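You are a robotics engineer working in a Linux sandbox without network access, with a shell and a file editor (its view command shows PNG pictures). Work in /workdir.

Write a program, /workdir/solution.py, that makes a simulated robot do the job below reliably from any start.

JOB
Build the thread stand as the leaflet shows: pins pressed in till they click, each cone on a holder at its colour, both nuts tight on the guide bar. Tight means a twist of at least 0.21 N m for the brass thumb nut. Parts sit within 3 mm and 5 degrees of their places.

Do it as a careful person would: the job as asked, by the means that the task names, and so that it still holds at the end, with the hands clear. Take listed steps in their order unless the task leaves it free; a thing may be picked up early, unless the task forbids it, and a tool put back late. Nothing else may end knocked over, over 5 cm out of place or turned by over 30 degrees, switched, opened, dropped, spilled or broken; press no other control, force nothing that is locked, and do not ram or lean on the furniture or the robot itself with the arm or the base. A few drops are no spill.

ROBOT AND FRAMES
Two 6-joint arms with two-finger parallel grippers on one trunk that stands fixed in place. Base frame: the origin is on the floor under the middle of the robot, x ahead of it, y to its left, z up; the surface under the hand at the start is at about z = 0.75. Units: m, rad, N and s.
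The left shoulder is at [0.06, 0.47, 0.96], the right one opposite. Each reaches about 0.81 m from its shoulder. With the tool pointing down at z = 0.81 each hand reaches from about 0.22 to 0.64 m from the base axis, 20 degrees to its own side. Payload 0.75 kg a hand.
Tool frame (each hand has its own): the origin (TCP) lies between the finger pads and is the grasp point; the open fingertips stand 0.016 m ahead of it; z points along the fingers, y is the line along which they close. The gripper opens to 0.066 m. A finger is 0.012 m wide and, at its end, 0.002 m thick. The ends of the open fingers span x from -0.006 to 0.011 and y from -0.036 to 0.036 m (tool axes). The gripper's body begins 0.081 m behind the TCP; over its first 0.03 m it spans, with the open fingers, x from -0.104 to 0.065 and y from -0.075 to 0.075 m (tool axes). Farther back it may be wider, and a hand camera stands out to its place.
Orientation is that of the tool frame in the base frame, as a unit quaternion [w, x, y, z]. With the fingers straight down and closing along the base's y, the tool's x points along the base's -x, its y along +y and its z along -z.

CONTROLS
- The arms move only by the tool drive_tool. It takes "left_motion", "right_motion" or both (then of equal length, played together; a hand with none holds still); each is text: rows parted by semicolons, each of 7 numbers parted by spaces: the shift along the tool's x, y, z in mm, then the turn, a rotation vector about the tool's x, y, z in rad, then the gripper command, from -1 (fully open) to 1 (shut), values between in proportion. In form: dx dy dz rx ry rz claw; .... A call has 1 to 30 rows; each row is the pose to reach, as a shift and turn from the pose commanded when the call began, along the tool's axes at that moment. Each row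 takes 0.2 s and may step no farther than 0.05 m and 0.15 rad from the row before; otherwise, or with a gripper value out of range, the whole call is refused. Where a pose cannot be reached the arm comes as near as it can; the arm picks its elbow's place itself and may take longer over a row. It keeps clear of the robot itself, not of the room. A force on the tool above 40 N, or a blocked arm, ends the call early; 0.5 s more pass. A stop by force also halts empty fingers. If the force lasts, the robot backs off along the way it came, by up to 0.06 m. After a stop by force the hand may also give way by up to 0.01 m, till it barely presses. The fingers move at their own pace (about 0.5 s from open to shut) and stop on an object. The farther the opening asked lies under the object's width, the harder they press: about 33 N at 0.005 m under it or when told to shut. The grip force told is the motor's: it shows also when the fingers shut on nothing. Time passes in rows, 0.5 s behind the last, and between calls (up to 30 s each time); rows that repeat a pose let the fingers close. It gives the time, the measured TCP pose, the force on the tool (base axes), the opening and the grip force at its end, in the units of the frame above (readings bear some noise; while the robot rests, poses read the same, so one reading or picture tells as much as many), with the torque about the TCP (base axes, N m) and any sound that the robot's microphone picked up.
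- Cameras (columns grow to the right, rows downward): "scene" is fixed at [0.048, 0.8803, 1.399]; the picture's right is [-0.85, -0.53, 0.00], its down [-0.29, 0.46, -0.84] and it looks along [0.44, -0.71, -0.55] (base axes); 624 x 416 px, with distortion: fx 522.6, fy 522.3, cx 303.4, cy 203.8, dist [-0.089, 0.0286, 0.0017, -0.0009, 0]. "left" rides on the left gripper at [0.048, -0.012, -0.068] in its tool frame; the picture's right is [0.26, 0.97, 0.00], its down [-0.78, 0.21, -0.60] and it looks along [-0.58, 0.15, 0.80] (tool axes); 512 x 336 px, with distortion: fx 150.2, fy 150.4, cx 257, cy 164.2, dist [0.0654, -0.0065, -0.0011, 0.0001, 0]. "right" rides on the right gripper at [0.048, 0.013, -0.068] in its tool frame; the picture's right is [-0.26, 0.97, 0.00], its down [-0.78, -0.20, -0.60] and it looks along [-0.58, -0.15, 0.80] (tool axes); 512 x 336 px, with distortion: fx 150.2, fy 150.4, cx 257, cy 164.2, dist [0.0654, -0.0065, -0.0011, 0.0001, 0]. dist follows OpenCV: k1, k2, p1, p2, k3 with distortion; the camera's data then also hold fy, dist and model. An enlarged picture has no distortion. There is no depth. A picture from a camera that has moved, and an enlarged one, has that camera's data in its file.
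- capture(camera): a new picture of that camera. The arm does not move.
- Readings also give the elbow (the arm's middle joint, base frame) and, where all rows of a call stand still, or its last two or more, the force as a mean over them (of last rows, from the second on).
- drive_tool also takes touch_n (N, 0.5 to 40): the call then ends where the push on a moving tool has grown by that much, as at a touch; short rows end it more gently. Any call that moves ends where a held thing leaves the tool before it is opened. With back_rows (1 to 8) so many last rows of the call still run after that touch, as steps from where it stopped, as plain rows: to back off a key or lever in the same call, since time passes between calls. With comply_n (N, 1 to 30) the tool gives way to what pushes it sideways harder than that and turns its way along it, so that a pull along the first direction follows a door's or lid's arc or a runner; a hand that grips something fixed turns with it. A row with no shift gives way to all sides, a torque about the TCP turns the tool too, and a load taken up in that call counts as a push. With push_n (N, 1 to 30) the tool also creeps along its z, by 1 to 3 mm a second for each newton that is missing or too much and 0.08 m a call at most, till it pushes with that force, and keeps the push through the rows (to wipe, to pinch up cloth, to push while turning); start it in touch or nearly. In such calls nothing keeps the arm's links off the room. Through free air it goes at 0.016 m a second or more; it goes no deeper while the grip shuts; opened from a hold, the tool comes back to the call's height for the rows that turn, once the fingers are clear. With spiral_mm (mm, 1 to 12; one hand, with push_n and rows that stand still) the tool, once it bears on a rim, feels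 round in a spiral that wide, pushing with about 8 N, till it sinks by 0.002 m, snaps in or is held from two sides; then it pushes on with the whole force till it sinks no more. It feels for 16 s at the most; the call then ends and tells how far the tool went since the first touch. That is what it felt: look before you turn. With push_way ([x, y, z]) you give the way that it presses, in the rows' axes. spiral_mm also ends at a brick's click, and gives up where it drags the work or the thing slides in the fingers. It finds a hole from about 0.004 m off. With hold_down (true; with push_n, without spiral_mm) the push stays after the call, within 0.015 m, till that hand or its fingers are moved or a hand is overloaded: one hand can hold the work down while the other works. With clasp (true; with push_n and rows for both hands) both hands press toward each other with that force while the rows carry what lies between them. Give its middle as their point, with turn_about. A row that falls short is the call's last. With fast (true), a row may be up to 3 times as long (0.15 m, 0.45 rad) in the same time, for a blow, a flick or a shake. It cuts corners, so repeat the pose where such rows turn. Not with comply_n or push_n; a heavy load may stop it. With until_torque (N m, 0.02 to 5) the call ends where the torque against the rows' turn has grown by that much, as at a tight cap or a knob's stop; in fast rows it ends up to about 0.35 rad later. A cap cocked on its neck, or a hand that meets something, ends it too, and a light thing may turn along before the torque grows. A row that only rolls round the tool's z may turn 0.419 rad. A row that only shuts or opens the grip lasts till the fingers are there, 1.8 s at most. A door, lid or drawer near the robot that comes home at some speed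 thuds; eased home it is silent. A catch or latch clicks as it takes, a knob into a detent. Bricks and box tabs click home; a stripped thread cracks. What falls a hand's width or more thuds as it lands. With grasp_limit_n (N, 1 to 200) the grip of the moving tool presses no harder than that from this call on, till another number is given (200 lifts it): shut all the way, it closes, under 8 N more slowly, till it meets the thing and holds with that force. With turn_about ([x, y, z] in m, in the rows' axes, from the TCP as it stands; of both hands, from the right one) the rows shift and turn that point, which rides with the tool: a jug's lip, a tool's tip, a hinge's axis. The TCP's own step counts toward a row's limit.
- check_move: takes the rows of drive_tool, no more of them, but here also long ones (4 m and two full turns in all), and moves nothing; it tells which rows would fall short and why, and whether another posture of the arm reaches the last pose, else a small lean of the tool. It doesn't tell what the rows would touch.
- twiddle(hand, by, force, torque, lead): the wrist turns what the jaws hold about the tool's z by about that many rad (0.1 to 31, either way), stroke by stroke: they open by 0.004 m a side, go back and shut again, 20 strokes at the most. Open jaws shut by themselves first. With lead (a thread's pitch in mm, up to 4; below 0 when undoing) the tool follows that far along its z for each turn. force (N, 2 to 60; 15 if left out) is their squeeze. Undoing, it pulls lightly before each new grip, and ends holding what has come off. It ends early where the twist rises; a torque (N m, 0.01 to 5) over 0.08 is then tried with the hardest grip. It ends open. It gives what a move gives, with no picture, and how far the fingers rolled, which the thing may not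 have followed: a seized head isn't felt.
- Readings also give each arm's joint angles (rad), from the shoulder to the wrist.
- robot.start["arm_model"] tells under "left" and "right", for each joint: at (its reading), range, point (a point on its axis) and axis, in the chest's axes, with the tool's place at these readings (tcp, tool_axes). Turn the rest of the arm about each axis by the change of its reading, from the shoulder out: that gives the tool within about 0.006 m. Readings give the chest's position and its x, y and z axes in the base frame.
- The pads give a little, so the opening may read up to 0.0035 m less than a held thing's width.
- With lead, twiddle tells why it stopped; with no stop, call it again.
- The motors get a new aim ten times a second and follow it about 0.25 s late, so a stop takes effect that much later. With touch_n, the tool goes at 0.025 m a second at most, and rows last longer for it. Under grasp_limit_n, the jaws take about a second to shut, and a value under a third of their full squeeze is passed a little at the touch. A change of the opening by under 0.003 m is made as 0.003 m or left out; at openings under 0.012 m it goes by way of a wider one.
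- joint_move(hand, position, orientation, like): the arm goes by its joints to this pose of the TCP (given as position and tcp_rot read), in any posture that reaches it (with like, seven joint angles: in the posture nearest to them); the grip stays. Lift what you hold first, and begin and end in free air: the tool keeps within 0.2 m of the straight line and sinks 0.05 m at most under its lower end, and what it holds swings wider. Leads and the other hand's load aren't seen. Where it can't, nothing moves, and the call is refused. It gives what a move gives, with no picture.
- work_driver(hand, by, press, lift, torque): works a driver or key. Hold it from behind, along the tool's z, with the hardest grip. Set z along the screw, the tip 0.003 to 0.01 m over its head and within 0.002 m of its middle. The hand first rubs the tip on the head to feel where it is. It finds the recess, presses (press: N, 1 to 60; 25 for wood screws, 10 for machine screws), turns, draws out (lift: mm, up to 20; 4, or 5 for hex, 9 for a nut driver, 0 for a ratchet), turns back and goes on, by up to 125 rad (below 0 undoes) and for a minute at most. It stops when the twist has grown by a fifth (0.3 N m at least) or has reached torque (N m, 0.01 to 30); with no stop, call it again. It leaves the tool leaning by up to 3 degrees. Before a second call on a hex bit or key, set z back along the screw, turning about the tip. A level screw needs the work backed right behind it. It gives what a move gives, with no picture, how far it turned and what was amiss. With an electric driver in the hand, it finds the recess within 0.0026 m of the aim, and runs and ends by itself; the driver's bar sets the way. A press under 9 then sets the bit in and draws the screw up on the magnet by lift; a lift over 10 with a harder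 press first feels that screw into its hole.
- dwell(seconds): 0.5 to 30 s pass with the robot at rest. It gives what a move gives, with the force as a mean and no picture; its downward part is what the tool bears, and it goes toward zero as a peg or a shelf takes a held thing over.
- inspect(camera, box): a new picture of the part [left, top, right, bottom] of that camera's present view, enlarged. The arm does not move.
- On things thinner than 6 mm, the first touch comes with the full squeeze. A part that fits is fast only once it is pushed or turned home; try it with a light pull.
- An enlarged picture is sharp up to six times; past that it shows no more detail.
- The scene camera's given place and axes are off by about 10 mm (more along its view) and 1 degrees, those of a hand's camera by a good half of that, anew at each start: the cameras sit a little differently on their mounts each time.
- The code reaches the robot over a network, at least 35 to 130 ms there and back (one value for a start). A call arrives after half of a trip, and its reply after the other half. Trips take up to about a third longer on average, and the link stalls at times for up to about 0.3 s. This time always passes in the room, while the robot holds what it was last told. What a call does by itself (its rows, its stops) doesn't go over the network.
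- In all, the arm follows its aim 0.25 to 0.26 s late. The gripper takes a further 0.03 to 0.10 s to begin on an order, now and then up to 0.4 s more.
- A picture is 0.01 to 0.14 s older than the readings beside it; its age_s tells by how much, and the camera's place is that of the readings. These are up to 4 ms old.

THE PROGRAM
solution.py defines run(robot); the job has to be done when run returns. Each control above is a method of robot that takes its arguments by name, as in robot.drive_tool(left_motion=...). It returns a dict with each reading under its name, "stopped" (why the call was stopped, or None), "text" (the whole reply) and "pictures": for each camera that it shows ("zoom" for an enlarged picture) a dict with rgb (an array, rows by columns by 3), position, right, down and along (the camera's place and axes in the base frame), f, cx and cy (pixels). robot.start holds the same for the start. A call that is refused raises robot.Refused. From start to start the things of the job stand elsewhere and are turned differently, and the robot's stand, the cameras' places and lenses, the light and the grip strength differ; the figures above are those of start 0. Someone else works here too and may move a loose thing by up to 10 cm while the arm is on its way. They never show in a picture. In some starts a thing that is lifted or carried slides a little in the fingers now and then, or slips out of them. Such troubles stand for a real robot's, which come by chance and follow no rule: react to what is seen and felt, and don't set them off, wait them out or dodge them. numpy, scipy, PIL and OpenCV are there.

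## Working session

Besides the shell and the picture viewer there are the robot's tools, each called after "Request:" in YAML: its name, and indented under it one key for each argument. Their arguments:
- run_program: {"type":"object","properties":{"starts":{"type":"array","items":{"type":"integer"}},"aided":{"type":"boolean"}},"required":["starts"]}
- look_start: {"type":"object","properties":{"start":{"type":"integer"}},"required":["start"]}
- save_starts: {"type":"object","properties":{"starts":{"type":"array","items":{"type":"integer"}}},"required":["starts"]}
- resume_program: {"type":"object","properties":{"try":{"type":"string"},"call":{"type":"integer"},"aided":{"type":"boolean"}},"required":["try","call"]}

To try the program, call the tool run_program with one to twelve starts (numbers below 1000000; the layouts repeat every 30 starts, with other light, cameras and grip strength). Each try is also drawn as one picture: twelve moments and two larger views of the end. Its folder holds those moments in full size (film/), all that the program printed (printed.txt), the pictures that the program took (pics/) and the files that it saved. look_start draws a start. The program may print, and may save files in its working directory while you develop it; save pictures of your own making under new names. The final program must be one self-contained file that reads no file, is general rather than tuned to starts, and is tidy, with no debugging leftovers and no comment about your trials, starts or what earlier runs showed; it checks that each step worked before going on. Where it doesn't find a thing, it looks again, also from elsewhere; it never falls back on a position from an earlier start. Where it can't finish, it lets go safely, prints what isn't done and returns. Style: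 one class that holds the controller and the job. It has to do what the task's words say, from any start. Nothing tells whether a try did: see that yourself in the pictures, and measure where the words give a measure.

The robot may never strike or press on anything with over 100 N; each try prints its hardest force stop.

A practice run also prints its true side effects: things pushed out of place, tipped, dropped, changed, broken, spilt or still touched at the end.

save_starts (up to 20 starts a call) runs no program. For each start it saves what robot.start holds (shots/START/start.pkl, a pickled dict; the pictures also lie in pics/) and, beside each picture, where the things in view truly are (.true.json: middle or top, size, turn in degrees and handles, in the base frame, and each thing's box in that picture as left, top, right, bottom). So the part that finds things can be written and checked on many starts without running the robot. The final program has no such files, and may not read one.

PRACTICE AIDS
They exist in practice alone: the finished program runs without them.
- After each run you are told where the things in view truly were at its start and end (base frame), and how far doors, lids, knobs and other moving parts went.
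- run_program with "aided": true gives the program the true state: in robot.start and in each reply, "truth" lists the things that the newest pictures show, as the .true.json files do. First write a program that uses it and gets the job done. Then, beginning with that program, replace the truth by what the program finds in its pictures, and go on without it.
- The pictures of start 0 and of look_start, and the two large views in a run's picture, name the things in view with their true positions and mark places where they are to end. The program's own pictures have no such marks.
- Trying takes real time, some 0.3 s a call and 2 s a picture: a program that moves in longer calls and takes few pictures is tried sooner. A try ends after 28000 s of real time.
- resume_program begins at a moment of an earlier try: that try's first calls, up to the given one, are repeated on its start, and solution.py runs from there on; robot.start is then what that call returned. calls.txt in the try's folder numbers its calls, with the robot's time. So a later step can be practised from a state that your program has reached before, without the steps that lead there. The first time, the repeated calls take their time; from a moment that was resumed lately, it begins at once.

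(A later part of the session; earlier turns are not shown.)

```bash
cd /workdir && cat src/d_handle.py
```

```text
    # ---------------------------------------------------------------- close looks

    def close_view(self, arm, part, guess, margin, span=(0, 1)):
        """A picture of the span of a part's height, as large as it can be."""
        shape = SHAPES[part.kind]
        edge, _ = usable_edges(self.lens(arm), shape, guess, self.balls([part]))
        level = apply(inverse(guess), edge[:, :3])[:, 2] / shape.height
        points = edge[(level > span[0] - 0.01) & (level < span[1] + 0.01), :3]
        return self.zoom(arm, points, margin) if len(points) > 8 else self.view(arm)

    def locate(self, arm, part, spread):
        """Measures where a part lies that is believed to be within about spread of its known pose."""
        view, middle = self.close_view(arm, part, part.pose, 0.004 + 2 * spread), middle_of(part.kind, part.pose)
        fallen = tilt_of(part.pose) > 0.5
        loose = fallen or part.kind in ("holder", "cone")
        lying_rod, frame = fallen and part.kind in RODS, pose(place=middle)
        sink = 0.001 if lying_rod else min(spread, 0.004 if loose else 0.002)
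        tries = [(part.pose, (spread, spread, sink, tilt, tilt, tilt + 0.01)) for tilt in (0.01, 0.1)[:1 + loose]]
        if part.kind == "pin" and part.seat is not None:
            frame, tries = self.base @ pose(place=HOLES[part.seat]), [(part.pose, (0.001, 0.001, 0.002, 0.04, 0.04, 0))]
        elif part.kind in ("pin", "mast") and fallen:
            tries.append((rod_poses(part.kind, middle, part.pose[:3, 2])[1], tries[-1][1]))
        fits = [fit_shape([view], SHAPES[part.kind], guess, frame, six, self.balls([part])) for guess, six in tries]
        fit = max(fits, key=lambda fit: fit.share + 0.05 * (fit is fits[0]))
        if fit.share < (0.66 if lying_rod else KINDS[part.kind].sure):
            self.lose(part)
            part.sought_in_vain = part.sought_in_vain + (np.linalg.norm(GRID - middle[:2], axis=2) < 0.05)
            raise Setback(f"a {part.kind} is not where it was")
        part.pose = fit.pose

    def look_in_hand(self, arm, views=None):
        """Measures how the held part lies between the fingers, and returns its pose."""
        part, tool = arm.held, self.tool(arm)
        guess, play, best = tool @ arm.in_hand, KINDS[part.kind].play, None
        views = views or [self.close_view(arm, part, guess, 0.008, (0, 0.6 if part.kind == "mast" else 1))]
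        frame = tool @ pose(rotation([0, np.arctan2(arm.in_hand[0, 2], arm.in_hand[2, 2]), 0]))
        for slide, turn in ((0.0015, 1), (0.006, 4)):
            across, along = (0.0015, 0) if part.kind == "mast" else (slide, slide)
            spread = (across, 0.0007, along, play, turn * max(1.5 * play, 0.03), play)
            fit = fit_shape(views, HELD_SHAPES[part.kind], guess, frame, spread, self.balls())
            if best is None or fit.share > best.share + 0.06:
                best = fit
            if best.share > 0.75:
                break
        if best.share > 0.45:
            arm.in_hand = inverse(tool) @ best.pose
        return tool @ arm.in_hand

    def screens(self, arm):
        """The balls that hide things from a hand's camera."""
        if arm.held is None:
            return self.balls()
        held = np.vstack([BALLS[arm.held.kind], (0, 0, 0, SHAPES[arm.held.kind].half_y[0])])
        return np.vstack([self.balls(), moved_balls(self.tool(arm) @ arm.in_hand, held)])

    def see_base(self, arm, near):
        """Takes the base to be where this camera sees it now, and returns the view."""
        view = self.view(arm)
        for doubt in (1, 2.5):
            fit = fit_base(view, flattened(self.base), pose(place=near),
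                           doubt * np.array([0.003, 0.003, 0.002, 0.012, 0.012, 0.02]),
                           (10 * doubt, 6 * doubt, 4, 2, 2), self.screens(arm))
            if fit.count > 8 and fit.share > (0.25 if self.base_confirmed else 0.5):
                self.set_base(fit.pose)
                return view
            if fit.tried < 20:
                return view
        self.base_lost = True
        raise Setback("the base is not where it was")

    def see_foot(self, arm, mouth):
        """Measures the held part's foot and the base round a mouth in one close picture."""
        spot, foot = apply(self.base, mouth), self.tool(arm) @ arm.in_hand
        view = self.zoom(arm, np.array([spot, *apply(foot, [(0, 0, 0), (0, 0, 0.04)])]), 0.018)
        if arm.held.kind == "pin":
            # The pin's top shows between the fingers, and tells how far it has slid in them.
            upper = self.zoom(arm, apply(foot, [(0, 0, 0.078), (0, 0, 0.086)]), 0.007)
            upper.fingers = np.zeros(upper.rgb.shape[:2], np.uint8)
        else:
            upper = self.view(arm)
        self.look_in_hand(arm, [upper, view])
        fit = fit_base(view, self.base, pose(place=spot), (0.001, 0.001, 0, 0, 0, 0.005), (8, 4, 3), self.screens(arm))
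        if fit.count > 5:
            self.set_base(fit.pose)
        return view

    def see_stud(self, arm, tip):
        """Where a stud's tip truly is, in the base's frame."""
        guess = self.base @ pose(place=tip)
        view = self.zoom(arm, apply(guess, [(0, 0, 0), (0, 0, -0.012)]), 0.014)
        held = moved_balls(self.tool(arm) @ arm.in_hand, BALLS["nut"])
        fit = fit_shape([view], SHAPES["stud"], guess, guess, (0.002, 0.002, 0.0003, 0.003, 0.003, 0), held)
        return apply(inverse(self.base), fit.pose[:3, 3]) if fit.share > 0.5 else tip

    # ---------------------------------------------------------------- taking and letting go

    def settle(self, arm, target, within=0.001, tries=2):
        """Moves to a pose, and again if it is not there, then aiming a little past it."""
        for again in range(tries):
            off = (self.tool(arm) - target)[:3, 3]
            if np.linalg.norm(off * [1, 1, 0.6]) > within:
                self.move(arm, shifted(target, -0.4 * bool(again) * np.clip(off, -0.004, 0.004)), step=0.015)

    def hover(self, arm, target, z):
        """A pose at the height z from which the camera sees what is to be taken at target."""
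        back = 0.6 * (z - target[2, 3]) * target[:3, 2] * [1, 1, 0] / target[2, 2]
        return self.raised(arm, shifted(target, back), z)

    def take(self, part, leg):
        """Grasps a part as planned for a leg of its way, and lifts it free."""
        arm, grasp = leg.arm, leg.grasp
        kind, planned, balls = KINDS[part.kind], part.pose, moved_balls(part.pose, BALLS[part.kind])
        low = max((balls[:, 2] + balls[:, 3]).max() + 0.035, (planned @ grasp)[2, 3] + 0.05)
        arm.opening = kind.opening
        with trying_hold(part, planned @ grasp):
            self.travel(arm, self.hover(arm, planned @ grasp, max(low, SAFE_HEIGHT + 0.018)))
        self.review(self.view(arm) if part.seat is None else self.see_base(arm, planned[:3, 3]))
        with trying_hold(part, planned @ grasp):
            self.locate(arm, part, 0.005)
            if low < SAFE_HEIGHT:
                self.move(arm, self.hover(arm, part.pose @ grasp, low))
                self.locate(arm, part, 0.002)
        if np.abs(to_twist(inverse(planned) @ part.pose) / [1, 1, 1, 12, 12, 12]).max() > 0.016:
            part.pose = settled(part.kind, part.pose)
            raise Setback(f"a {part.kind} lies otherwise than it seemed")
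        target = part.pose @ grasp
        goal = shifted(target, UP * max(0.001 - tips_height(target, kind.opening), 0))
        with trying_hold(part, target):
            self.move(arm, self.hover(arm, goal, (low + goal[2, 3]) / 2), goal, step=0.014)
            self.settle(arm, goal)
            before = self.tool(arm)
            self.grip(arm, 0)
            if not self.grips(arm, part.kind):
                raise Setback(f"the fingers have missed a {part.kind}")
            arm.in_hand = shifted(inverse(leg.square), apply(inverse(before), target[:3, 3]) * [1, 0, 1])
            self.lift(arm, part)
        self.look_in_hand(arm)

    def lift(self, arm, part):
        """Draws a gripped part up and free; out of a seat, along the seat's axis."""
        start, rise = self.tool(arm), KINDS[part.kind].rise
        if part.seat is not None:
            held, seat = start @ arm.in_hand, self.seat_stop(part.kind, part.seat).pose
            rise = KINDS[part.kind].depth + 0.014
            if tilt_of(held) < 0.15:
                start = self.holding(arm, flat_pose(*seat[:2, 3], heading(held), held[2, 3]))
        with suppress(Setback):
            self.move(arm, start, shifted(start, UP * rise), step=0.012)
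        if not self.grips(arm, part.kind) or (self.tool(arm) - start)[2, 3] < rise - 0.01:
            self.lose(part)
            raise Setback(f"a {part.kind} does not come up with the fingers")
        arm.held, part.seat = part, None

    @staticmethod
    def holding(arm, place, above=0.0):
        """The tool's pose that puts the held part at a place, or so far above it."""
        return shifted(place, UP * above) @ inverse(arm.in_hand)

    def let_go(self, arm, opening, rise):
        """Eases off, opens the fingers and draws them up."""
        self.move(arm, self.tool(arm))
        if arm.held is not None:
            arm.held.pose, arm.held = self.tool(arm) @ arm.in_hand, None
        self.grip(arm, opening)
        self.move(arm, self.hover(arm, self.tool(arm), self.tool(arm)[2, 3] + rise), step=0.02)

    def set_down(self, arm, place):
        """Puts the held part on the table."""
        part = arm.held
        self.travel(arm, self.holding(arm, place, 0.03))
        self.look_in_hand(arm)
        self.move(arm, self.holding(arm, place, 0.005), self.holding(arm, place, -0.002), step=0.008)
        self.let_go(arm, KINDS[part.kind].opening, 0.06)
        part.pose = settled(part.kind, shifted(place, (part.pose - place)[:3, 3] * [1, 1, 0]))
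        self.locate(arm, part, 0.003)
        part.pose = settled(part.kind, part.pose)

    def dislodge(self, part):
        """Rakes a part that cannot be grasped where it lies towards more room, with the tips of the shut fingers."""
        balls, middle = moved_balls(part.pose, BALLS[part.kind]), middle_of(part.kind, part.pose)
        ways = ring_edge((0, 0, 0), 1, 16)[:, :3]
        room = least_room(self.table_room([part]), 0.04 * ways, balls, balls[:, 3])
        way = ways[(np.minimum(room, 0.05) + 0.1 * ways @ ((0.4, 0, 0) - middle)).argmax()]
        in_line = np.abs((balls[:, :3] - middle) @ np.cross(UP, way)) < balls[:, 3]
        behind = ((middle - balls[:, :3]) @ way + balls[:, 3])[in_line].max() - 0.0025
        yaws = np.arctan2(way[1], way[0]) + np.radians([-110, -90, -70, 70, 90, 110])
        arm, rot = self.upright_hand(part, middle - behind * way + UP * 0.03, 0, (0, 15, -15, 30), yaws)

        def tips_at(ahead, above):
            tips = middle_of(part.kind, part.pose) + (ahead - behind) * way + UP * above
            return pose(rot, tips - 0.016 * rot[:, 2])

        arm.opening = KINDS[part.kind].opening
        self.travel(arm, tips_at(0, 0.07))
        self.locate(arm, part, 0.004)
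        self.grip(arm, 0)
        self.move(arm, tips_at(0, 0.03))
        self.settle(arm, tips_at(0, 0.016))
        self.move(arm, tips_at(0, 0.003), tips_at(0.008, 0), tips_at(0.04, 0), step=0.004)
        self.move(arm, tips_at(0.034, 0), tips_at(0.034, 0.07))
        self.lose(part, middle + 0.04 * way)

    # ---------------------------------------------------------------- starting parts into their seats

    def peck(self, arm, target, depth):
        """Lifts the tool a little, brings it over target and lowers it lightly. Returns how far it sank."""
        here, heights = self.tool(arm), np.arange(0.005, -depth - 1e-4, -0.001)
        path = [shifted(here, UP * (target[2, 3] + 0.004 - here[2, 3]))] + [shifted(target, UP * z) for z in heights]
        self.follow(arm, path, pushes=np.r_[np.zeros(len(path) - 2), 1, 2])
        return target[2, 3] - self.tool(arm)[2, 3]

    def feel_down(self, arm, depth):
        """Lowers the tool a little at a time until it bears on something."""
        start, before = self.tool(arm), 0
        for z in np.arange(0.004, depth, 0.004):
            self.follow(arm, [shifted(start, -UP * (z - 0.002)), shifted(start, -UP * z)])
            sunk = (start - self.tool(arm))[2, 3]
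            if z - sunk > 0.003 and sunk - before < 0.002 and (self.force(arm)[2] > 7 or z - sunk > 0.009):
                return
            before = sunk
        raise Setback(f"the {arm.held.kind} meets nothing where it should")

    def enter_pin(self, arm, seat):
        """Pecks at a hole with the held pin, seeing each time by how much it has missed."""
        mouth = shifted(seat, UP * KINDS["pin"].depth)
        self.travel(arm, self.holding(arm, self.base @ mouth, 0.024))
        self.see_base(arm, apply(self.base, mouth[:3, 3]))
        self.see_foot(arm, mouth[:3, 3])
        self.move(arm, self.holding(arm, self.base @ mouth, 0.007))
        self.see_foot(arm, mouth[:3, 3])
        lead = np.zeros(3)
        for attempt in range(14):
            scatter = 0.0003 * SPIRAL[max(attempt - 3, 0)]
            self.peck(arm, shifted(self.holding(arm, self.base @ mouth), lead + scatter), 0.003)
            eye = self.see_foot(arm, mouth[:3, 3]).pose[:3, 3]
            foot, spot = apply(self.tool(arm), arm.in_hand[:3, 3]), apply(self.base, mouth[:3, 3])
            if self.clicked or (foot[2] < spot[2] - 0.0014 and np.linalg.norm((foot - spot)[:2]) < 0.0025):
                return
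            lead -= 0.5 * (eye + (foot - eye) * (spot[2] - eye[2]) / (foot[2] - eye[2]) - spot - scatter)
        raise Setback("a pin does not find its hole")

    def enter_over(self, arm, seat):
        """Starts the held holder or cone over a pin, or the held nut over a stud."""
        kind = arm.held.kind
        tip = shifted(seat, UP * KINDS[kind].depth)
        self.travel(arm, self.holding(arm, self.base @ tip, 0.034 if kind == "nut" else 0.014))
        self.see_base(arm, apply(self.base, tip[:3, 3]))
        self.look_in_hand(arm)
        if kind == "nut":
            tip[:3, 3] = self.see_stud(arm, tip[:3, 3])
        self.move(arm, self.holding(arm, self.base @ tip, 0.006), step=0.015)
        for attempt in range(14):
            self.peck(arm, shifted(self.holding(arm, self.base @ tip), 0.0009 * SPIRAL[attempt]), 0.006)
            if (self.look_in_hand(arm) - self.base @ tip)[2, 3] < -0.003:
                return
        raise Setback(f"a {kind} does not go on")

    def enter_mast(self, arm, seat):
        """Dips one corner of the held mast into a socket, draws it to the walls, and rights the mast."""
        mouth = seat[:3, 3] + UP * KINDS["mast"].depth
        towards = np.sign(apply(inverse(self.base @ pose(place=mouth)), arm.points[1])) * [1, 1, 0]

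        def leaning(degrees, short, z):
            rot = rotation(np.cross(UP, towards) * np.radians(degrees))
            foot = mouth + towards * (0.0073 - short / 1000) + UP * z / 1000 - rot @ (towards * 0.007)
            return self.holding(arm, self.base @ pose(rot @ seat[:3, :3], foot))

        def sunk(degrees):
            return leaning(degrees, 0, 0)[2, 3] - self.tool(arm)[2, 3]

        self.travel(arm, leaning(0, 7, 36))
        self.see_base(arm, apply(self.base, mouth))
        for _ in range(4):
            self.see_foot(arm, mouth)
            self.move(arm, leaning(0, 7, 30))
            self.feel_down(arm, 0.06)
            arm.in_hand = arm.in_hand @ pose(place=UP * (leaning(0, 7, 0) - self.tool(arm))[2, 3])
            self.move(arm, leaning(0, 7, 8), leaning(7, 10, 8))
            self.see_foot(arm, mouth)
            self.move(arm, leaning(7, 10, 6))
            self.follow(arm, [leaning(7, 2.5 + 2 * z, z) for z in (3.5, 3, 2.5, 2)])
            self.see_foot(arm, mouth)
            dip = (*np.arange(1, -2.6, -0.5), -3.5, -4.5, -5.5, -6)
            self.follow(arm, [leaning(7, max(2.5 + 2 * z, -2.4), z) for z in dip])
            self.see_foot(arm, mouth)
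            if sunk(7) > 0.0012:
                self.follow(arm, [leaning(7 * (1 - t), 2 * t - 1.7, -6 - 6 * t) for t in np.linspace(0.1, 1, 10)])
                if sunk(0) > 0.007:
                    return
            self.move(arm, shifted(self.tool(arm), UP * 0.02), leaning(0, 7, 36))
        raise Setback("a mast does not go into its socket")

    def enter_bar(self, arm, seat):
        """Pecks with the held bar until one of its holes is on a stud, and swings it about that one to the other.

        The bar pivots between the pads, so the tool sinks by half a stud's length with each end that goes on.
        """
        length = KINDS["bar"].depth
        self.travel(arm, self.holding(arm, self.base @ seat, length + 0.02))
        self.look_in_hand(arm)
        in_hand = arm.in_hand

        def ends_on(ends, known):
            along = unit(ends[1] - ends[0])
            rot = np.c_[along, np.cross(UP, along), UP] @ seat[:3, :3]
            level = self.base @ pose(rot, ends.mean(0)) @ inverse(in_hand)
            if self.peck(arm, shifted(level, -UP * known * length / 2), 0.006) > 0.003:
                self.feel_down(arm, length + 0.012)
            return round(2 * (level - self.tool(arm))[2, 3] / length - 0.1)

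        tips = SEATS["nut"] + UP * KINDS["nut"].depth
        for offset in 0.0013 * SPIRAL:
            ends = tips + offset * [[1, 1, 0], [1, -1, 0]]
            count = ends_on(ends, 0)
            if count > 0:
                break
        if count == 1:
            lying = inverse(self.base) @ self.look_in_hand(arm) @ pose(seat[:3, :3].T)
            high, arm.in_hand = int(lying[2, 0] > 0), in_hand
            for across in (0, 2, -2, 4, -4, 1, -1, 3, -3, 5.5, -5.5, 7, -7):
                if count < 2:
                    ends[high, 1] = tips[high, 1] + across / 1000
                    count = ends_on(ends, 1)
        if count < 2:
            raise Setback("the bar does not go on the studs")

    # ---------------------------------------------------------------- bringing parts home

    def lower(self, arm, seat):
        """Slides the held part down to its seat."""
        if arm.held.kind == "cone":
            self.move(arm, self.holding(arm, self.base @ seat, 0.012), step=0.012)
            self.see_base(arm, apply(self.base, seat[:3, 3]))
            self.look_in_hand(arm)
            self.settle(arm, self.holding(arm, self.base @ seat, 0.004), 0.0008, 3)
        if arm.held.kind == "mast":
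            # A mast that jams half way in slides home by itself once it is let go.
            self.move(arm, self.holding(arm, self.base @ seat, 0.016), step=0.008)
            if (self.tool(arm) - self.holding(arm, self.base @ seat))[2, 3] < 0.022:
                return self.move(arm, self.holding(arm, self.base @ seat, -0.003), step=0.008)
        for beyond in (0.003, 0.008):
            self.move(arm, self.holding(arm, self.base @ seat, -beyond), step=0.008)
            if (self.tool(arm) - self.holding(arm, self.base @ seat))[2, 3] < 0.001 + beyond / 2:
                return
        raise Setback(f"a {arm.held.kind} sticks above its seat")

    def press(self, arm, target, hardest, floor):
        """Pushes down ever harder, circling over target, till it clicks or the tool is down to floor above target."""
        lead, push, ramp = np.zeros(3), 4, int(hardest / 4)
        with suppress(Setback):
            for step in range(2 * ramp + 2):
                off = (self.tool(arm) - target)[:3, 3]
                if self.clicked or off[2] < floor:
                    break
                lead -= 0.6 * (off * [1, 1, 0] - 0.0006 * SPIRAL[max(step - ramp, 0)])
                push += np.clip(1.2 * (hardest - self.force(arm)[2]), -4, 5)
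                self.follow(arm, [shifted(target, lead + UP * off[2])] * 2, pushes=[push] * 2)

    def stick_in(self, arm, seat, final):
        """Pushes the held pin into its hole, so far that it stands by itself, or further if final."""
        home = self.holding(arm, self.base @ seat)
        self.press(arm, home, *((12, 0) if final else (6, 0.005)))
        if not self.clicked:
            self.see_foot(arm, seat[:3, 3] + UP * KINDS["pin"].depth)
            if self.tool(arm)[2, 3] - min(home[2, 3], self.holding(arm, self.base @ seat)[2, 3]) > 0.007:
                raise Setback("a pin does not go into its hole")

    def upright_hand(self, part, spot, gap, leans, yaws=np.arange(24) * np.pi / 12):
        """The arm and the turn of its hand that best bring the fingers down on a spot of a part."""
        turns = list(product(yaws, np.radians(leans)))
        tools, costs = np.array([pose(hand_rotation(*turn), spot) for turn in turns]), []
        for arm in self.arms.values():
            change = [np.linalg.norm(rotvec(inverse(self.tool(arm)) @ tool)) for tool in tools]
            costs.append(self.tool_costs(arm, tools, gap, self.balls([part]), 0.035) + 0.3 * np.array(change)
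                         + (np.array(turns)[:, 1] / 0.2) ** 2 + arm.parked)
        hand, turn = np.unravel_index(np.argmin(costs), np.shape(costs))
        if np.isinf(costs[hand][turn]):
            raise Unfinished(f"a {part.kind} is out of reach")
        return self.arms[HANDS[hand]], tools[turn, :3, :3]

    def press_pin(self, part):
        """Presses a pin home with the tips of the shut fingers."""
        height = UP * SHAPES["pin"].height
        arm, rot = self.upright_hand(part, apply(part.pose, height) + UP * 0.016, 0, (0, 10, 20, 30))
        tip = rot @ [np.clip(-20 * rot[2, 0], -1, 1) * 0.005, 0, 0.016]
        arm.opening = KINDS["pin"].opening
        self.travel(arm, pose(rot, apply(part.pose, height) - tip + UP * 0.022))
        self.see_base(arm, part.pose[:3, 3])
        self.locate(arm, part, 0.003)
        self.grip(arm, 0)
        touch, seat = pose(rot, apply(part.pose, height) - tip), self.seat_stop("pin", part.seat).pose
        self.move(arm, shifted(touch, UP * 0.004), step=0.01)
        self.settle(arm, shifted(touch, UP * 0.004), 0.0015)
        self.follow(arm, [shifted(touch, UP * 0.002), touch, touch], pushes=[0, 4, 8])
        self.press(arm, pose(rot, apply(seat, height) - tip), 32, -0.008)
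        part.done = self.clicked
        if part.done:
            part.pose = seat
        self.move(arm, self.tool(arm), shifted(touch, UP * 0.03), step=0.015)
        if not part.done:
            self.lose(part)
            raise Setback("a pin does not click home")

    def twist(self, arm):
        """Grips a nut hard and turns it on in small steps, until it is tight or runs free. Returns the twist."""
        self.grip(arm, 0)
        for step in range(14):
            self.roll(arm, 0.045)
            twist = self.reading[arm.hand + "_moment"][2]
            if twist > TIGHT or (step > 3 and twist < FREE):
                break
        return twist

    def tighten(self, part):
        """Spins a nut down its stud with a light grip, stroke by stroke, and twists it tight."""
        seat, opening = SEATS["nut"][part.seat], 0.038
        arm, rot = self.upright_hand(part, apply(self.base, seat + UP * 0.025), opening, (0,))
        arm.opening, twist, resists = opening, 0, False

        def centre(within):
            upright = hand_rotation(tool_angles(self.tool(arm))[0])
            self.settle(arm, pose(upright, part.pose[:3, 3] + UP * 0.021), within, 3)

        self.travel(arm, pose(rot, part.pose[:3, 3] + UP * 0.055))
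        self.see_base(arm, part.pose[:3, 3])
        self.locate(arm, part, 0.003)
        for _ in range(20):
            self.roll(arm, -2.7 - self.wound(arm))
            self.locate(arm, part, 0.002)
            above = apply(inverse(self.base), part.pose[:3, 3])[2] - seat[2]
            if twist > TIGHT:
                part.done, part.twist = above < 0.003, twist
                break
            centre(0.0013)
            if resists:
                twist = self.twist(arm)
                resists = twist > FREE
            else:
                self.grip(arm, 0, force=7)
                resists = self.roll(arm, 4.9, until_torque=0.06) or above < 0.001
            self.grip(arm, opening)
            centre(0.004)
        self.move(arm, shifted(self.tool(arm), UP * 0.04))
        self.roll(arm, -self.wound(arm))
        if not part.done:
            raise Setback("a nut does not come tight on the bar")
```

```bash
cd /workdir && cat src/c_plan.py src/f_job.py src/z_run.py
```

```text
    # ---------------------------------------------------------------- planning

    @staticmethod
    def posture(arm, tools):
        """For poses of the tool: how awkward each is (inf if out of reach), the elbow and the wrist."""
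        fingers, closing = tools[:, :3, 2], tools[:, :3, 1]
        shoulder, wrist = arm.points[1], tools[:, :3, 3] - HAND_LENGTH * fingers
        span = np.linalg.norm(wrist - shoulder, axis=1)
        way, across = unit(wrist - shoulder), unit(np.cross(UP, wrist - shoulder))
        along = (UPPER_ARM ** 2 - FOREARM ** 2 + span ** 2) / (2 * span)
        rise = np.sqrt(np.maximum(UPPER_ARM ** 2 - along ** 2, 0))
        elbow = shoulder + way * along[:, None] + np.cross(way, across) * rise[:, None]
        forearm = unit(wrist - elbow)
        hinge = unit(np.cross(forearm, fingers))
        bend = np.arccos(np.clip((forearm * fingers).sum(1), -1, 1))
        roll = np.arccos(np.clip((hinge * across).sum(1), -1, 1))
        twist = np.arccos(np.clip((hinge * closing).sum(1), -1, 1))
        cost = (np.maximum(span - 0.55, 0) / 0.035) ** 2 + (np.maximum(0.6 - bend, 0) / 0.25) ** 2
        cost += 0.3 * roll ** 2 + 0.08 * twist ** 2 + (np.maximum(0.25 - span, 0) / 0.05) ** 2
        possible = (span < 0.592) & (span > 0.16) & (bend > 0.25) & (bend < 2.08) & (roll < 1.7) & (twist < 2.8)
        return np.where(possible, cost, np.inf), elbow, wrist

    def balls(self, but=()):
        """What stands about, as balls."""
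        found = [moved_balls(self.base @ pose(place=socket * [1, 1, 0]), BALLS["socket"])
                 for socket in SOCKETS if self.base is not None and "base" not in but]
        for part in self.parts:
            if not any(part is other for other in but) and part.pose is not None and not self.is_held(part):
                found.append(moved_balls(part.pose, BALLS[part.kind]))
        return np.vstack([np.zeros((0, 4)), *found])

    def is_held(self, part):
        return any(arm.held is part for arm in self.arms.values())

    def slabs(self):
        blocks = ROBOT_BODY + self.fixtures
        if self.base is not None:
            blocks.append(slab(self.base, -1000 * PLATE[:2], 1000 * PLATE))
        return blocks

    def levels(self):
        """For each cell of the GRID, the height of the table or of what is known to cover it."""
        levels = np.full(GRID.shape[:2], TABLE)
        for block in self.slabs():
            if block.high[2] < 0.05:
                covered = box_distance(apply(inverse(block.place), level_grid(TABLE)), block.low, block.high) < 0
                levels[covered] = np.maximum(levels[covered], block.place[2, 3] + block.high[2])
        return levels

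    def clearance(self, arm, tools, gap, balls, load=None):
        """How far arm, gripper and the balls of its load stay from everything, at each pose."""
        boxes, slabs = gripper_boxes(gap), self.slabs()
        _, elbow, wrist = self.posture(arm, tools)
        corners = np.stack([boxes[:, [i, j, k], [0, 1, 2]] for i in (0, 1) for j in (0, 1) for k in (0, 1)], 1)
        corners = np.einsum("nij,mj->nmi", tools[:, :3, :3], corners.reshape(-1, 3)) + tools[:, None, :3, 3]
        over_clutter = np.maximum(map_at(self.from_clutter, corners[..., :2]), corners[..., 2] - TABLE - 0.045)
        room = np.minimum(slab_distance(slabs, corners), over_clutter).min(1) + 0.004
        near = np.linalg.norm(balls[None, :, :3] - tools[:, None, :3, 3], axis=2).min(0) < 0.3
        if near.any():
            local = np.einsum("nji,nmj->nmi", tools[:, :3, :3], balls[None, near, :3] - tools[:, None, :3, 3])
            for low, high in boxes:
                room = np.minimum(room, (box_distance(local, low, high) - balls[near, 3]).min(1))
        carried = np.stack([np.c_[wrist + (elbow - wrist) * t, np.full(len(tools), 0.04)]
                            for t in np.linspace(0, 1, 8)], 1)
        if load is not None:
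            held = np.einsum("nij,mj->nmi", tools[:, :3, :3], load[:, :3]) + tools[:, None, :3, 3]
            carried = np.hstack([carried, np.dstack([held, np.tile(load[:, 3], (len(tools), 1))])])
        room = np.minimum(room, (slab_distance(slabs, carried[..., :3]) - carried[..., 3]).min(1))
        if len(balls):
            apart = cdist(carried[..., :3].reshape(-1, 3), balls[:, :3]) - balls[:, 3]
            room = np.minimum(room, (apart.min(1).reshape(len(tools), -1) - carried[..., 3]).min(1))
        return room

    @staticmethod
    def raised(arm, tool, z):
        """The tool lifted to z, and drawn towards the shoulder as far as its reach demands."""
        lifted = shifted(tool, UP * max(z - tool[2, 3], 0))
        span = apply(lifted, (0, 0, -HAND_LENGTH)) - arm.points[1]
        limit = np.clip(np.linalg.norm(apply(tool, (0, 0, -HAND_LENGTH)) - arm.points[1]), 0.575, 0.589)
        spare = np.sqrt(max(limit ** 2 - span[2] ** 2, 0.01)) - np.linalg.norm(span[:2])
        return shifted(lifted, unit(span * [1, 1, 0]) * min(spare, 0))

    @staticmethod
    def sweep(arm, start, goal, step):
        """Poses from start to goal that swing round the shoulder and keep the wrist within its range."""
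        ends = []
        for tool in (start, goal):
            wrist = apply(tool, (0, 0, -HAND_LENGTH)) - arm.points[1]
            azimuth, (yaw, pitch, roll) = np.arctan2(wrist[1], wrist[0]), tool_angles(tool)
            ends.append(np.array([azimuth, np.linalg.norm(wrist[:2]), wrist[2], wrap(yaw - azimuth), pitch, roll]))
        turn = abs(ends[1][0] + ends[1][3] - ends[0][0] - ends[0][3]) + np.abs(ends[1] - ends[0])[4:].sum()
        count = int(np.ceil(max(np.linalg.norm(goal[:3, 3] - start[:3, 3]) / step, turn / 0.1, 1)))
        path = []
        for t in eased(count + 1):
            azimuth, radius, height, yaw, pitch, roll = ends[0] + t * (ends[1] - ends[0])
            rot = Rotation.from_euler("ZYX", [azimuth + yaw, -pitch, roll]).as_matrix() @ DOWN
            wrist = arm.points[1] + [radius * np.cos(azimuth), radius * np.sin(azimuth), height]
            path.append(pose(rot, wrist + HAND_LENGTH * rot[:, 2]))
        return path

    def route(self, arm, goal, step):
        """The lowest way to goal, up, across and down, that is clear of everything."""
        start, part = self.tool(arm), arm.held
        balls = self.balls([part])
        load = None if part is None else moved_balls(arm.in_hand, BALLS[part.kind])
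        best, lowest = None, min(start[2, 3], goal[2, 3])
        if np.linalg.norm((goal - start)[:2, 3]) > 0.06:
            lowest = max(lowest, SAFE_HEIGHT + (0.016 if part is None else max(arm.in_hand[2, 3], 0.016)))
        for z in np.arange(lowest, max(lowest + 0.03, 1.16), 0.025):
            high_start, high_goal = self.raised(arm, start, z), self.raised(arm, goal, z)
            across = self.sweep(arm, high_start, high_goal, step)
            path = np.array([start, *self.line(start, high_start, step), *across, *self.line(high_goal, goal, step)])
            checked = np.array([blend(a, b, t) for a, b in zip(path, path[1:]) for t in (0, 0.5)] + [goal])
            room = self.clearance(arm, checked, self.gap(arm), balls, load)
            from_ends = [np.linalg.norm(checked[:, :2, 3] - end[:2, 3], axis=1) for end in (start, goal)]
            wanted = np.minimum.reduce([room[0] + 0.4 * from_ends[0] - 0.004, room[-1] + 0.4 * from_ends[1] - 0.004,
                                        np.full(len(room), 0.03)])
            lack = max((wanted - room).max(), 0)
            cost = lack + 0.04 * np.isinf(self.posture(arm, path)[0][1:-1]).mean() + 0.04 * (z - lowest)
            if best is None or cost < best[0]:
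                best = cost, lack, path
            if lack == 0:
                break
        return best[1:]

    def travel(self, arm, goal, alone=True):
        """Goes to a pose through free air; if alone, with the other arm out of the way."""
        if alone:
            self.park(self.arms[HANDS[arm.hand == "left"]])
        lack, path = self.route(arm, goal, 0.03)
        if lack > 0.028:
            raise Setback(f"the {arm.hand} arm has no clear way to {np.round(goal[:3, 3], 3)}")
        arm.parked = False
        self.follow(arm, path[1:])
        self.note_rest(arm)

    def park(self, arm):
        if not arm.parked:
            self.travel(arm, pose(hand_rotation(-0.1 * arm.side, 0.3), (0.37, 0.42 * arm.side, 1.08)), alone=False)
            arm.parked = True

    def tool_costs(self, arm, tools, gap, balls, rise):
        """What it costs to bring the tool down by rise to each of these poses."""
        above = tools.copy()
        above[:, 2, 3] += rise
        cost = np.maximum(self.posture(arm, tools)[0], self.posture(arm, above)[0])
        barred = (tools[:, 2, 2] > -0.4) | (np.abs(tools[:, 2, 1]) > 0.45) | (tools[:, 1, 3] * arm.side < -0.29)
        cost += 12 * tools[:, 2, 1] ** 2 + np.where(barred | (tips_height(tools, gap) < -0.0035), np.inf, 0)
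        chosen = np.flatnonzero(np.isfinite(cost))
        if len(chosen):
            room = self.clearance(arm, tools[chosen], gap, balls)
            cost[chosen] += (np.maximum(0.018 - room, 0) / 0.009) ** 2 + np.where(room < -0.006, np.inf, 0)
        return cost

    def clear_of_robot(self, arm, tool, gap):
        """Asks the robot whether it would bring the tool this near to its own body."""
        if apply(tool, [(0, 0, 0), (0, 0, -HAND_LENGTH)])[:, 0].min() > 0.32:
            return True
        if arm.aim is None:
            self.guess_aim(arm)
        angles, rows = self.motor_angles(arm) + arm.offsets, [np.zeros(6)]
        way = self.sweep(arm, self.tool(arm), self.raised(arm, tool, 1.0), 0.1)
        for target in (*way[::-3][::-1], shifted(tool, (-0.002, 0, -0.002))):
            angles = self.solve(arm, target, angles)
            if angles is None:
                return False
            row = to_twist(inverse(arm.aim) @ self.chain(arm, angles - arm.offsets)[0])
            other_way = np.r_[row[:3], row[3:] - 2 * np.pi * unit(row[3:])]
            rows.append(min(row, other_way, key=lambda twist: np.linalg.norm(twist[3:] - rows[-1][3:])))
        return "robot's body" not in self.robot.check_move(**self.rows(arm, rows[1:], gap))["text"]

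    def grasp_costs(self, part, stop):
        """What it costs to hold a part at a stop, by arm, hold and turn."""
        kind, (grasps, effort), balls = KINDS[part.kind], GRASPS[part.kind], self.balls([part])
        tools, costs = stop.pose @ grasps.reshape(-1, 4, 4), []
        rise = kind.rise if stop.seat is None else kind.depth + 0.02
        for arm in self.arms.values():
            cost = self.tool_costs(arm, tools, kind.opening, balls, rise)
            if stop.seat is not None and part.kind in ("pin", "mast"):
                mouth = apply(stop.pose, UP * (kind.depth + 0.003))
                cost += 4 * in_the_way((tools @ arm.nominal_mount)[:, :3, 3], mouth, self.balls([part, "base"]))
            for tool in part.failed_holds:
                cost += 4 * (np.abs(tools - tool).max((1, 2)) < 0.25)
            costs.append(cost.reshape(grasps.shape[:2]) + effort[:, None] / 2)
        costs = np.array(costs)
        if stop.seat is not None:
            costs[:, len(HOLDS[part.kind]):] = np.inf
        if stop.pose is not part.pose:
            costs[:, :, kind.spins:] = np.inf
            costs += 2.5 * (part.kind == "mast" and stop.seat is None and stop.pose[2, 2] > 0.9)
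        return costs

    def table_room(self, but=()):
        """For each cell of the GRID, how far the bare table reaches round it; below zero where it is not bare."""
        cells, balls = level_grid(TABLE), self.balls(but)
        free = self.free.copy()
        if "base" not in but:
            free &= box_distance(apply(inverse(self.base), cells), -PLATE, PLATE) > 0
        for ball in balls:
            free &= np.linalg.norm(GRID - ball[:2], axis=2) > ball[3]
        return depth_in(np.pad(free, 1))[1:-1, 1:-1]

    def seat_stop(self, kind, seat):
        return SimpleNamespace(pose=self.base @ pose(place=SEATS[kind][seat]), seat=seat)

    def way_stops(self, part, goal):
        """Where a part may be put down on its way, to be taken anew."""
        kind, fallen = part.kind, tilt_of(part.pose) > 0.5
        room, stops = self.table_room([part]), []
        if kind in ("pin", "mast") and not fallen:
            taken = [goal.seat] + [other.seat for other in self.parts if other.kind == kind]
            stops = [self.seat_stop(kind, seat) for seat in range(len(SEATS[kind])) if seat not in taken]
        spots = np.array(list(product(np.arange(0.25, 0.52, 0.01), np.arange(-0.6, 0.6, 0.01), [0])))
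        turns = list(product(TURNS[kind] if fallen else (), np.arange(8) * np.pi / 4))
        if kind != "pin":
            turns += [(0, yaw) for yaw in np.arange(8 if kind == "bar" else 1) * np.pi / 8]
        for tilt, yaw in turns:
            spare = least_room(room, spots, moved_balls(resting(kind, tilt, yaw), BALLS[kind]), BALLS[kind][:, 3])
            for _ in range(3 if tilt or kind == "bar" else 12):
                spot = spots[spare.argmax(), :2]
                if spare.max() > 0.012:
                    stops.append(SimpleNamespace(pose=resting(kind, tilt, yaw, spot), seat=None))
                spare[np.linalg.norm(spots[:, :2] - spot, axis=1) < (0.14 if tilt else 0.07)] = 0
        return stops

    def plan_leg(self, part, goal):
        """The first leg of the cheapest way of a part to its seat, or None."""
        stops = [SimpleNamespace(pose=part.pose, seat=None), goal]
        costs = [self.grasp_costs(part, stop) for stop in stops]
        grasps, opening, wayside = GRASPS[part.kind][0], KINDS[part.kind].opening, self.way_stops(part, goal)
        for _ in range(80):
            best = np.array(costs).min(3).reshape(len(stops), -1)
            legs = (best[:, None] + best).min(2) + 3
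            if legs[0, 1] > 8 and len(stops) == 2 and wayside:
                stops += wayside
                costs += [self.grasp_costs(part, stop) for stop in stops[2:]]
                continue
            onward = np.where(np.arange(len(stops)) == 1, 0, np.inf)
            for _ in range(3):
                onward[2:] = np.minimum(onward, (legs + onward).min(1))[2:]
            to = (legs[0] + onward).argmin()
            if np.isinf(legs[0, to] + onward[to]):
                break
            hand, hold = divmod((best[0] + best[to]).argmin(), len(grasps))
            arm, (take, put) = self.arms[HANDS[hand]], (costs[k][hand, hold].argmin() for k in (0, to))
            for k, spin in ((0, take), (to, put)):
                if not self.clear_of_robot(arm, stops[k].pose @ grasps[hold, spin], opening):
                    costs[k][hand, hold, spin] = np.inf
                    break
            else:
                square = grasps[hold, 0]
                return SimpleNamespace(cost=legs[0, to] + onward[to], arm=arm, grasp=grasps[hold, take], square=square,
                                       seat=stops[to].seat, pose=stops[to].pose @ grasps[hold, put] @ inverse(square))
        return None

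    # ---------------------------------------------------------------- the job

    def recover(self):
        """After a setback: notes what the fingers have lost, and lifts the hands clear."""
        for arm in self.arms.values():
            if arm.held is not None and not self.grips(arm, arm.held.kind):
                self.lose(arm.held, self.tool(arm)[:3, 3])
                arm.held = None
            if arm.parked:
                continue
            if arm.held is None:
                self.grip(arm, min(self.gap(arm) + 0.02, OPEN))
            with suppress(Setback):
                self.move(arm, self.raised(arm, self.tool(arm), min(self.tool(arm)[2, 3] + 0.08, 1.06)), step=0.015)

    def put_away(self, arm):
        """Puts what a hand holds down on a bare spot of the table."""
        room = np.minimum(self.table_room(), 0.06) - 0.05 * np.linalg.norm(GRID - (0.4, 0.25 * arm.side), axis=2)
        place = flat_pose(*GRID.reshape(-1, 2)[room.argmax()], heading(self.tool(arm) @ arm.in_hand))
        self.set_down(arm, place)

    def mount(self, arm, seat, index, final):
        """Puts the held part into a seat, to stay there if final."""
        part = arm.held
        enter = {"pin": self.enter_pin, "mast": self.enter_mast, "bar": self.enter_bar}.get(part.kind, self.enter_over)
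        enter(arm, seat)
        if part.kind == "pin":
            self.stick_in(arm, seat, final)
        elif part.kind != "nut":
            self.lower(arm, seat)
        self.let_go(arm, KINDS[part.kind].opening, 0.042 if part.kind != "mast" else 0.095)
        part.seat, part.done = index, part.kind == "pin" and self.clicked
        if part.kind in ("pin", "nut"):
            part.pose = self.base @ shifted(seat, UP * (0 if part.done else 0.005))
        else:
            part.pose = self.base @ seat
            self.see_base(arm, part.pose[:3, 3])
            self.locate(arm, part, 0.002)
            part.done = self.is_home(part) and final

    def is_home(self, part):
        """Whether a part, as it was last seen, sits in its seat."""
        off = inverse(self.seat_stop(part.kind, part.seat).pose) @ part.pose
        aside = 0.0025 if part.kind == "cone" else 0.0045
        return np.linalg.norm(off[:2, 3]) < aside and off[2, 3] < 0.004 and tilt_of(off) < 0.06

    def next_part(self, kind, index):
        """The part that is easiest to bring to a seat."""
        parts = [part for part in self.parts if part.kind == kind and not part.done
                 and (kind != "cone" or part.colour == THREADS[index])]
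        put = self.grasp_costs(parts[0], self.seat_stop(kind, index)).min(2)

        def ease(part):
            take = self.grasp_costs(part, SimpleNamespace(pose=part.pose, seat=None)).min(2)
            return part.seat != index, part.seat is None, min((take + put).min(), 20 + take.min())

        return min(parts, key=ease)

    def come_at(self, part):
        """Deals with a part that no hold reaches: looks at it anew, and if that does not help, moves it."""
        if part.seat is not None or (part.kind in ("pin", "mast") and tilt_of(part.pose) < 0.5):
            part.blocked = False
        if part.blocked:
            self.dislodge(part)
        else:
            self.lose(part)
        part.blocked = not part.blocked

    def advance(self, kind, index):
        """Does the next thing towards filling a seat."""
        part, self.clicked = self.next_part(kind, index), False
        if kind == "pin" and part.seat == index and tilt_of(part.pose) < 0.1:
            return self.press_pin(part)
        if kind == "nut" and part.seat == index:
            return self.tighten(part)
        leg = self.plan_leg(part, self.seat_stop(kind, index))
        if leg is None:
            return self.come_at(part)
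        seat = inverse(self.base) @ leg.pose
        if kind == "bar" and leg.seat is not None:
            # Once it is in the hand, the bar hides the base from the camera.
            self.travel(leg.arm, shifted(leg.pose @ leg.square, UP * 0.04))
            self.see_base(leg.arm, leg.pose[:3, 3])
        self.take(part, leg)
        for tries_left in (2, 1, 0):
            try:
                if leg.seat is None:
                    return self.set_down(leg.arm, leg.pose)
                return self.mount(leg.arm, seat, leg.seat, leg.seat == index)
            except Setback:
                self.recover()
                if leg.arm.held is None:
                    return
                if self.base_lost or not tries_left:
                    return self.put_away(leg.arm)

    def fill(self, kind, index):
        """Fills one seat, putting right what goes wrong on the way."""
        steps, self.base_confirmed = 0, False
        while not any(part.done and part.kind == kind and part.seat == index for part in self.parts):
            steps += 1
            if steps > 14:
                raise Unfinished(f"a {kind} could not be fitted")
            try:
                if self.base_lost:
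                    self.find_base()
                self.find_lost()
                self.advance(kind, index)
            except (Setback, self.robot.Refused):
                self.recover()

    def build(self):
        """The whole job, in the leaflet's order."""
        self.survey()
        self.place_base()
        for kind, seats in SEATS.items():
            side = 1 if kind in ("holder", "cone") else -1
            for index in np.argsort(side * apply(self.base, seats)[:, 1]):
                self.fill(kind, index)

    def stand_down(self):
        """Puts down what the hands still hold, and takes them out of the way."""
        with suppress(Unfinished, self.robot.Refused):
            self.recover()
        for arm in self.arms.values():
            with suppress(Unfinished, self.robot.Refused):
                if arm.held is not None:
                    self.put_away(arm)
        for arm in self.arms.values():
            with suppress(Unfinished, self.robot.Refused):
                self.park(arm)

    def left_undone(self):
        """For each kind of part that is not all fitted, how many are missing."""
        missing = {kind: len(seats) - sum(part.done for part in self.parts if part.kind == kind)
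                   for kind, seats in SEATS.items()}
        return ", ".join(f"{count} x {kind}" for kind, count in missing.items() if count)


def run(robot):
    builder = ThreadStandBuilder(robot)
    try:
        builder.build()
        twists = " and ".join(f"{part.twist:.2f}" for part in builder.parts if part.kind == "nut")
        print(f"The thread stand is built. The nuts were tightened with {twists} N m at the wrist.")
    except (Unfinished, robot.Refused) as trouble:
        print(f"Stopped: {trouble}. Not fitted: {builder.left_undone()}.")
    finally:
        builder.stand_down()
```

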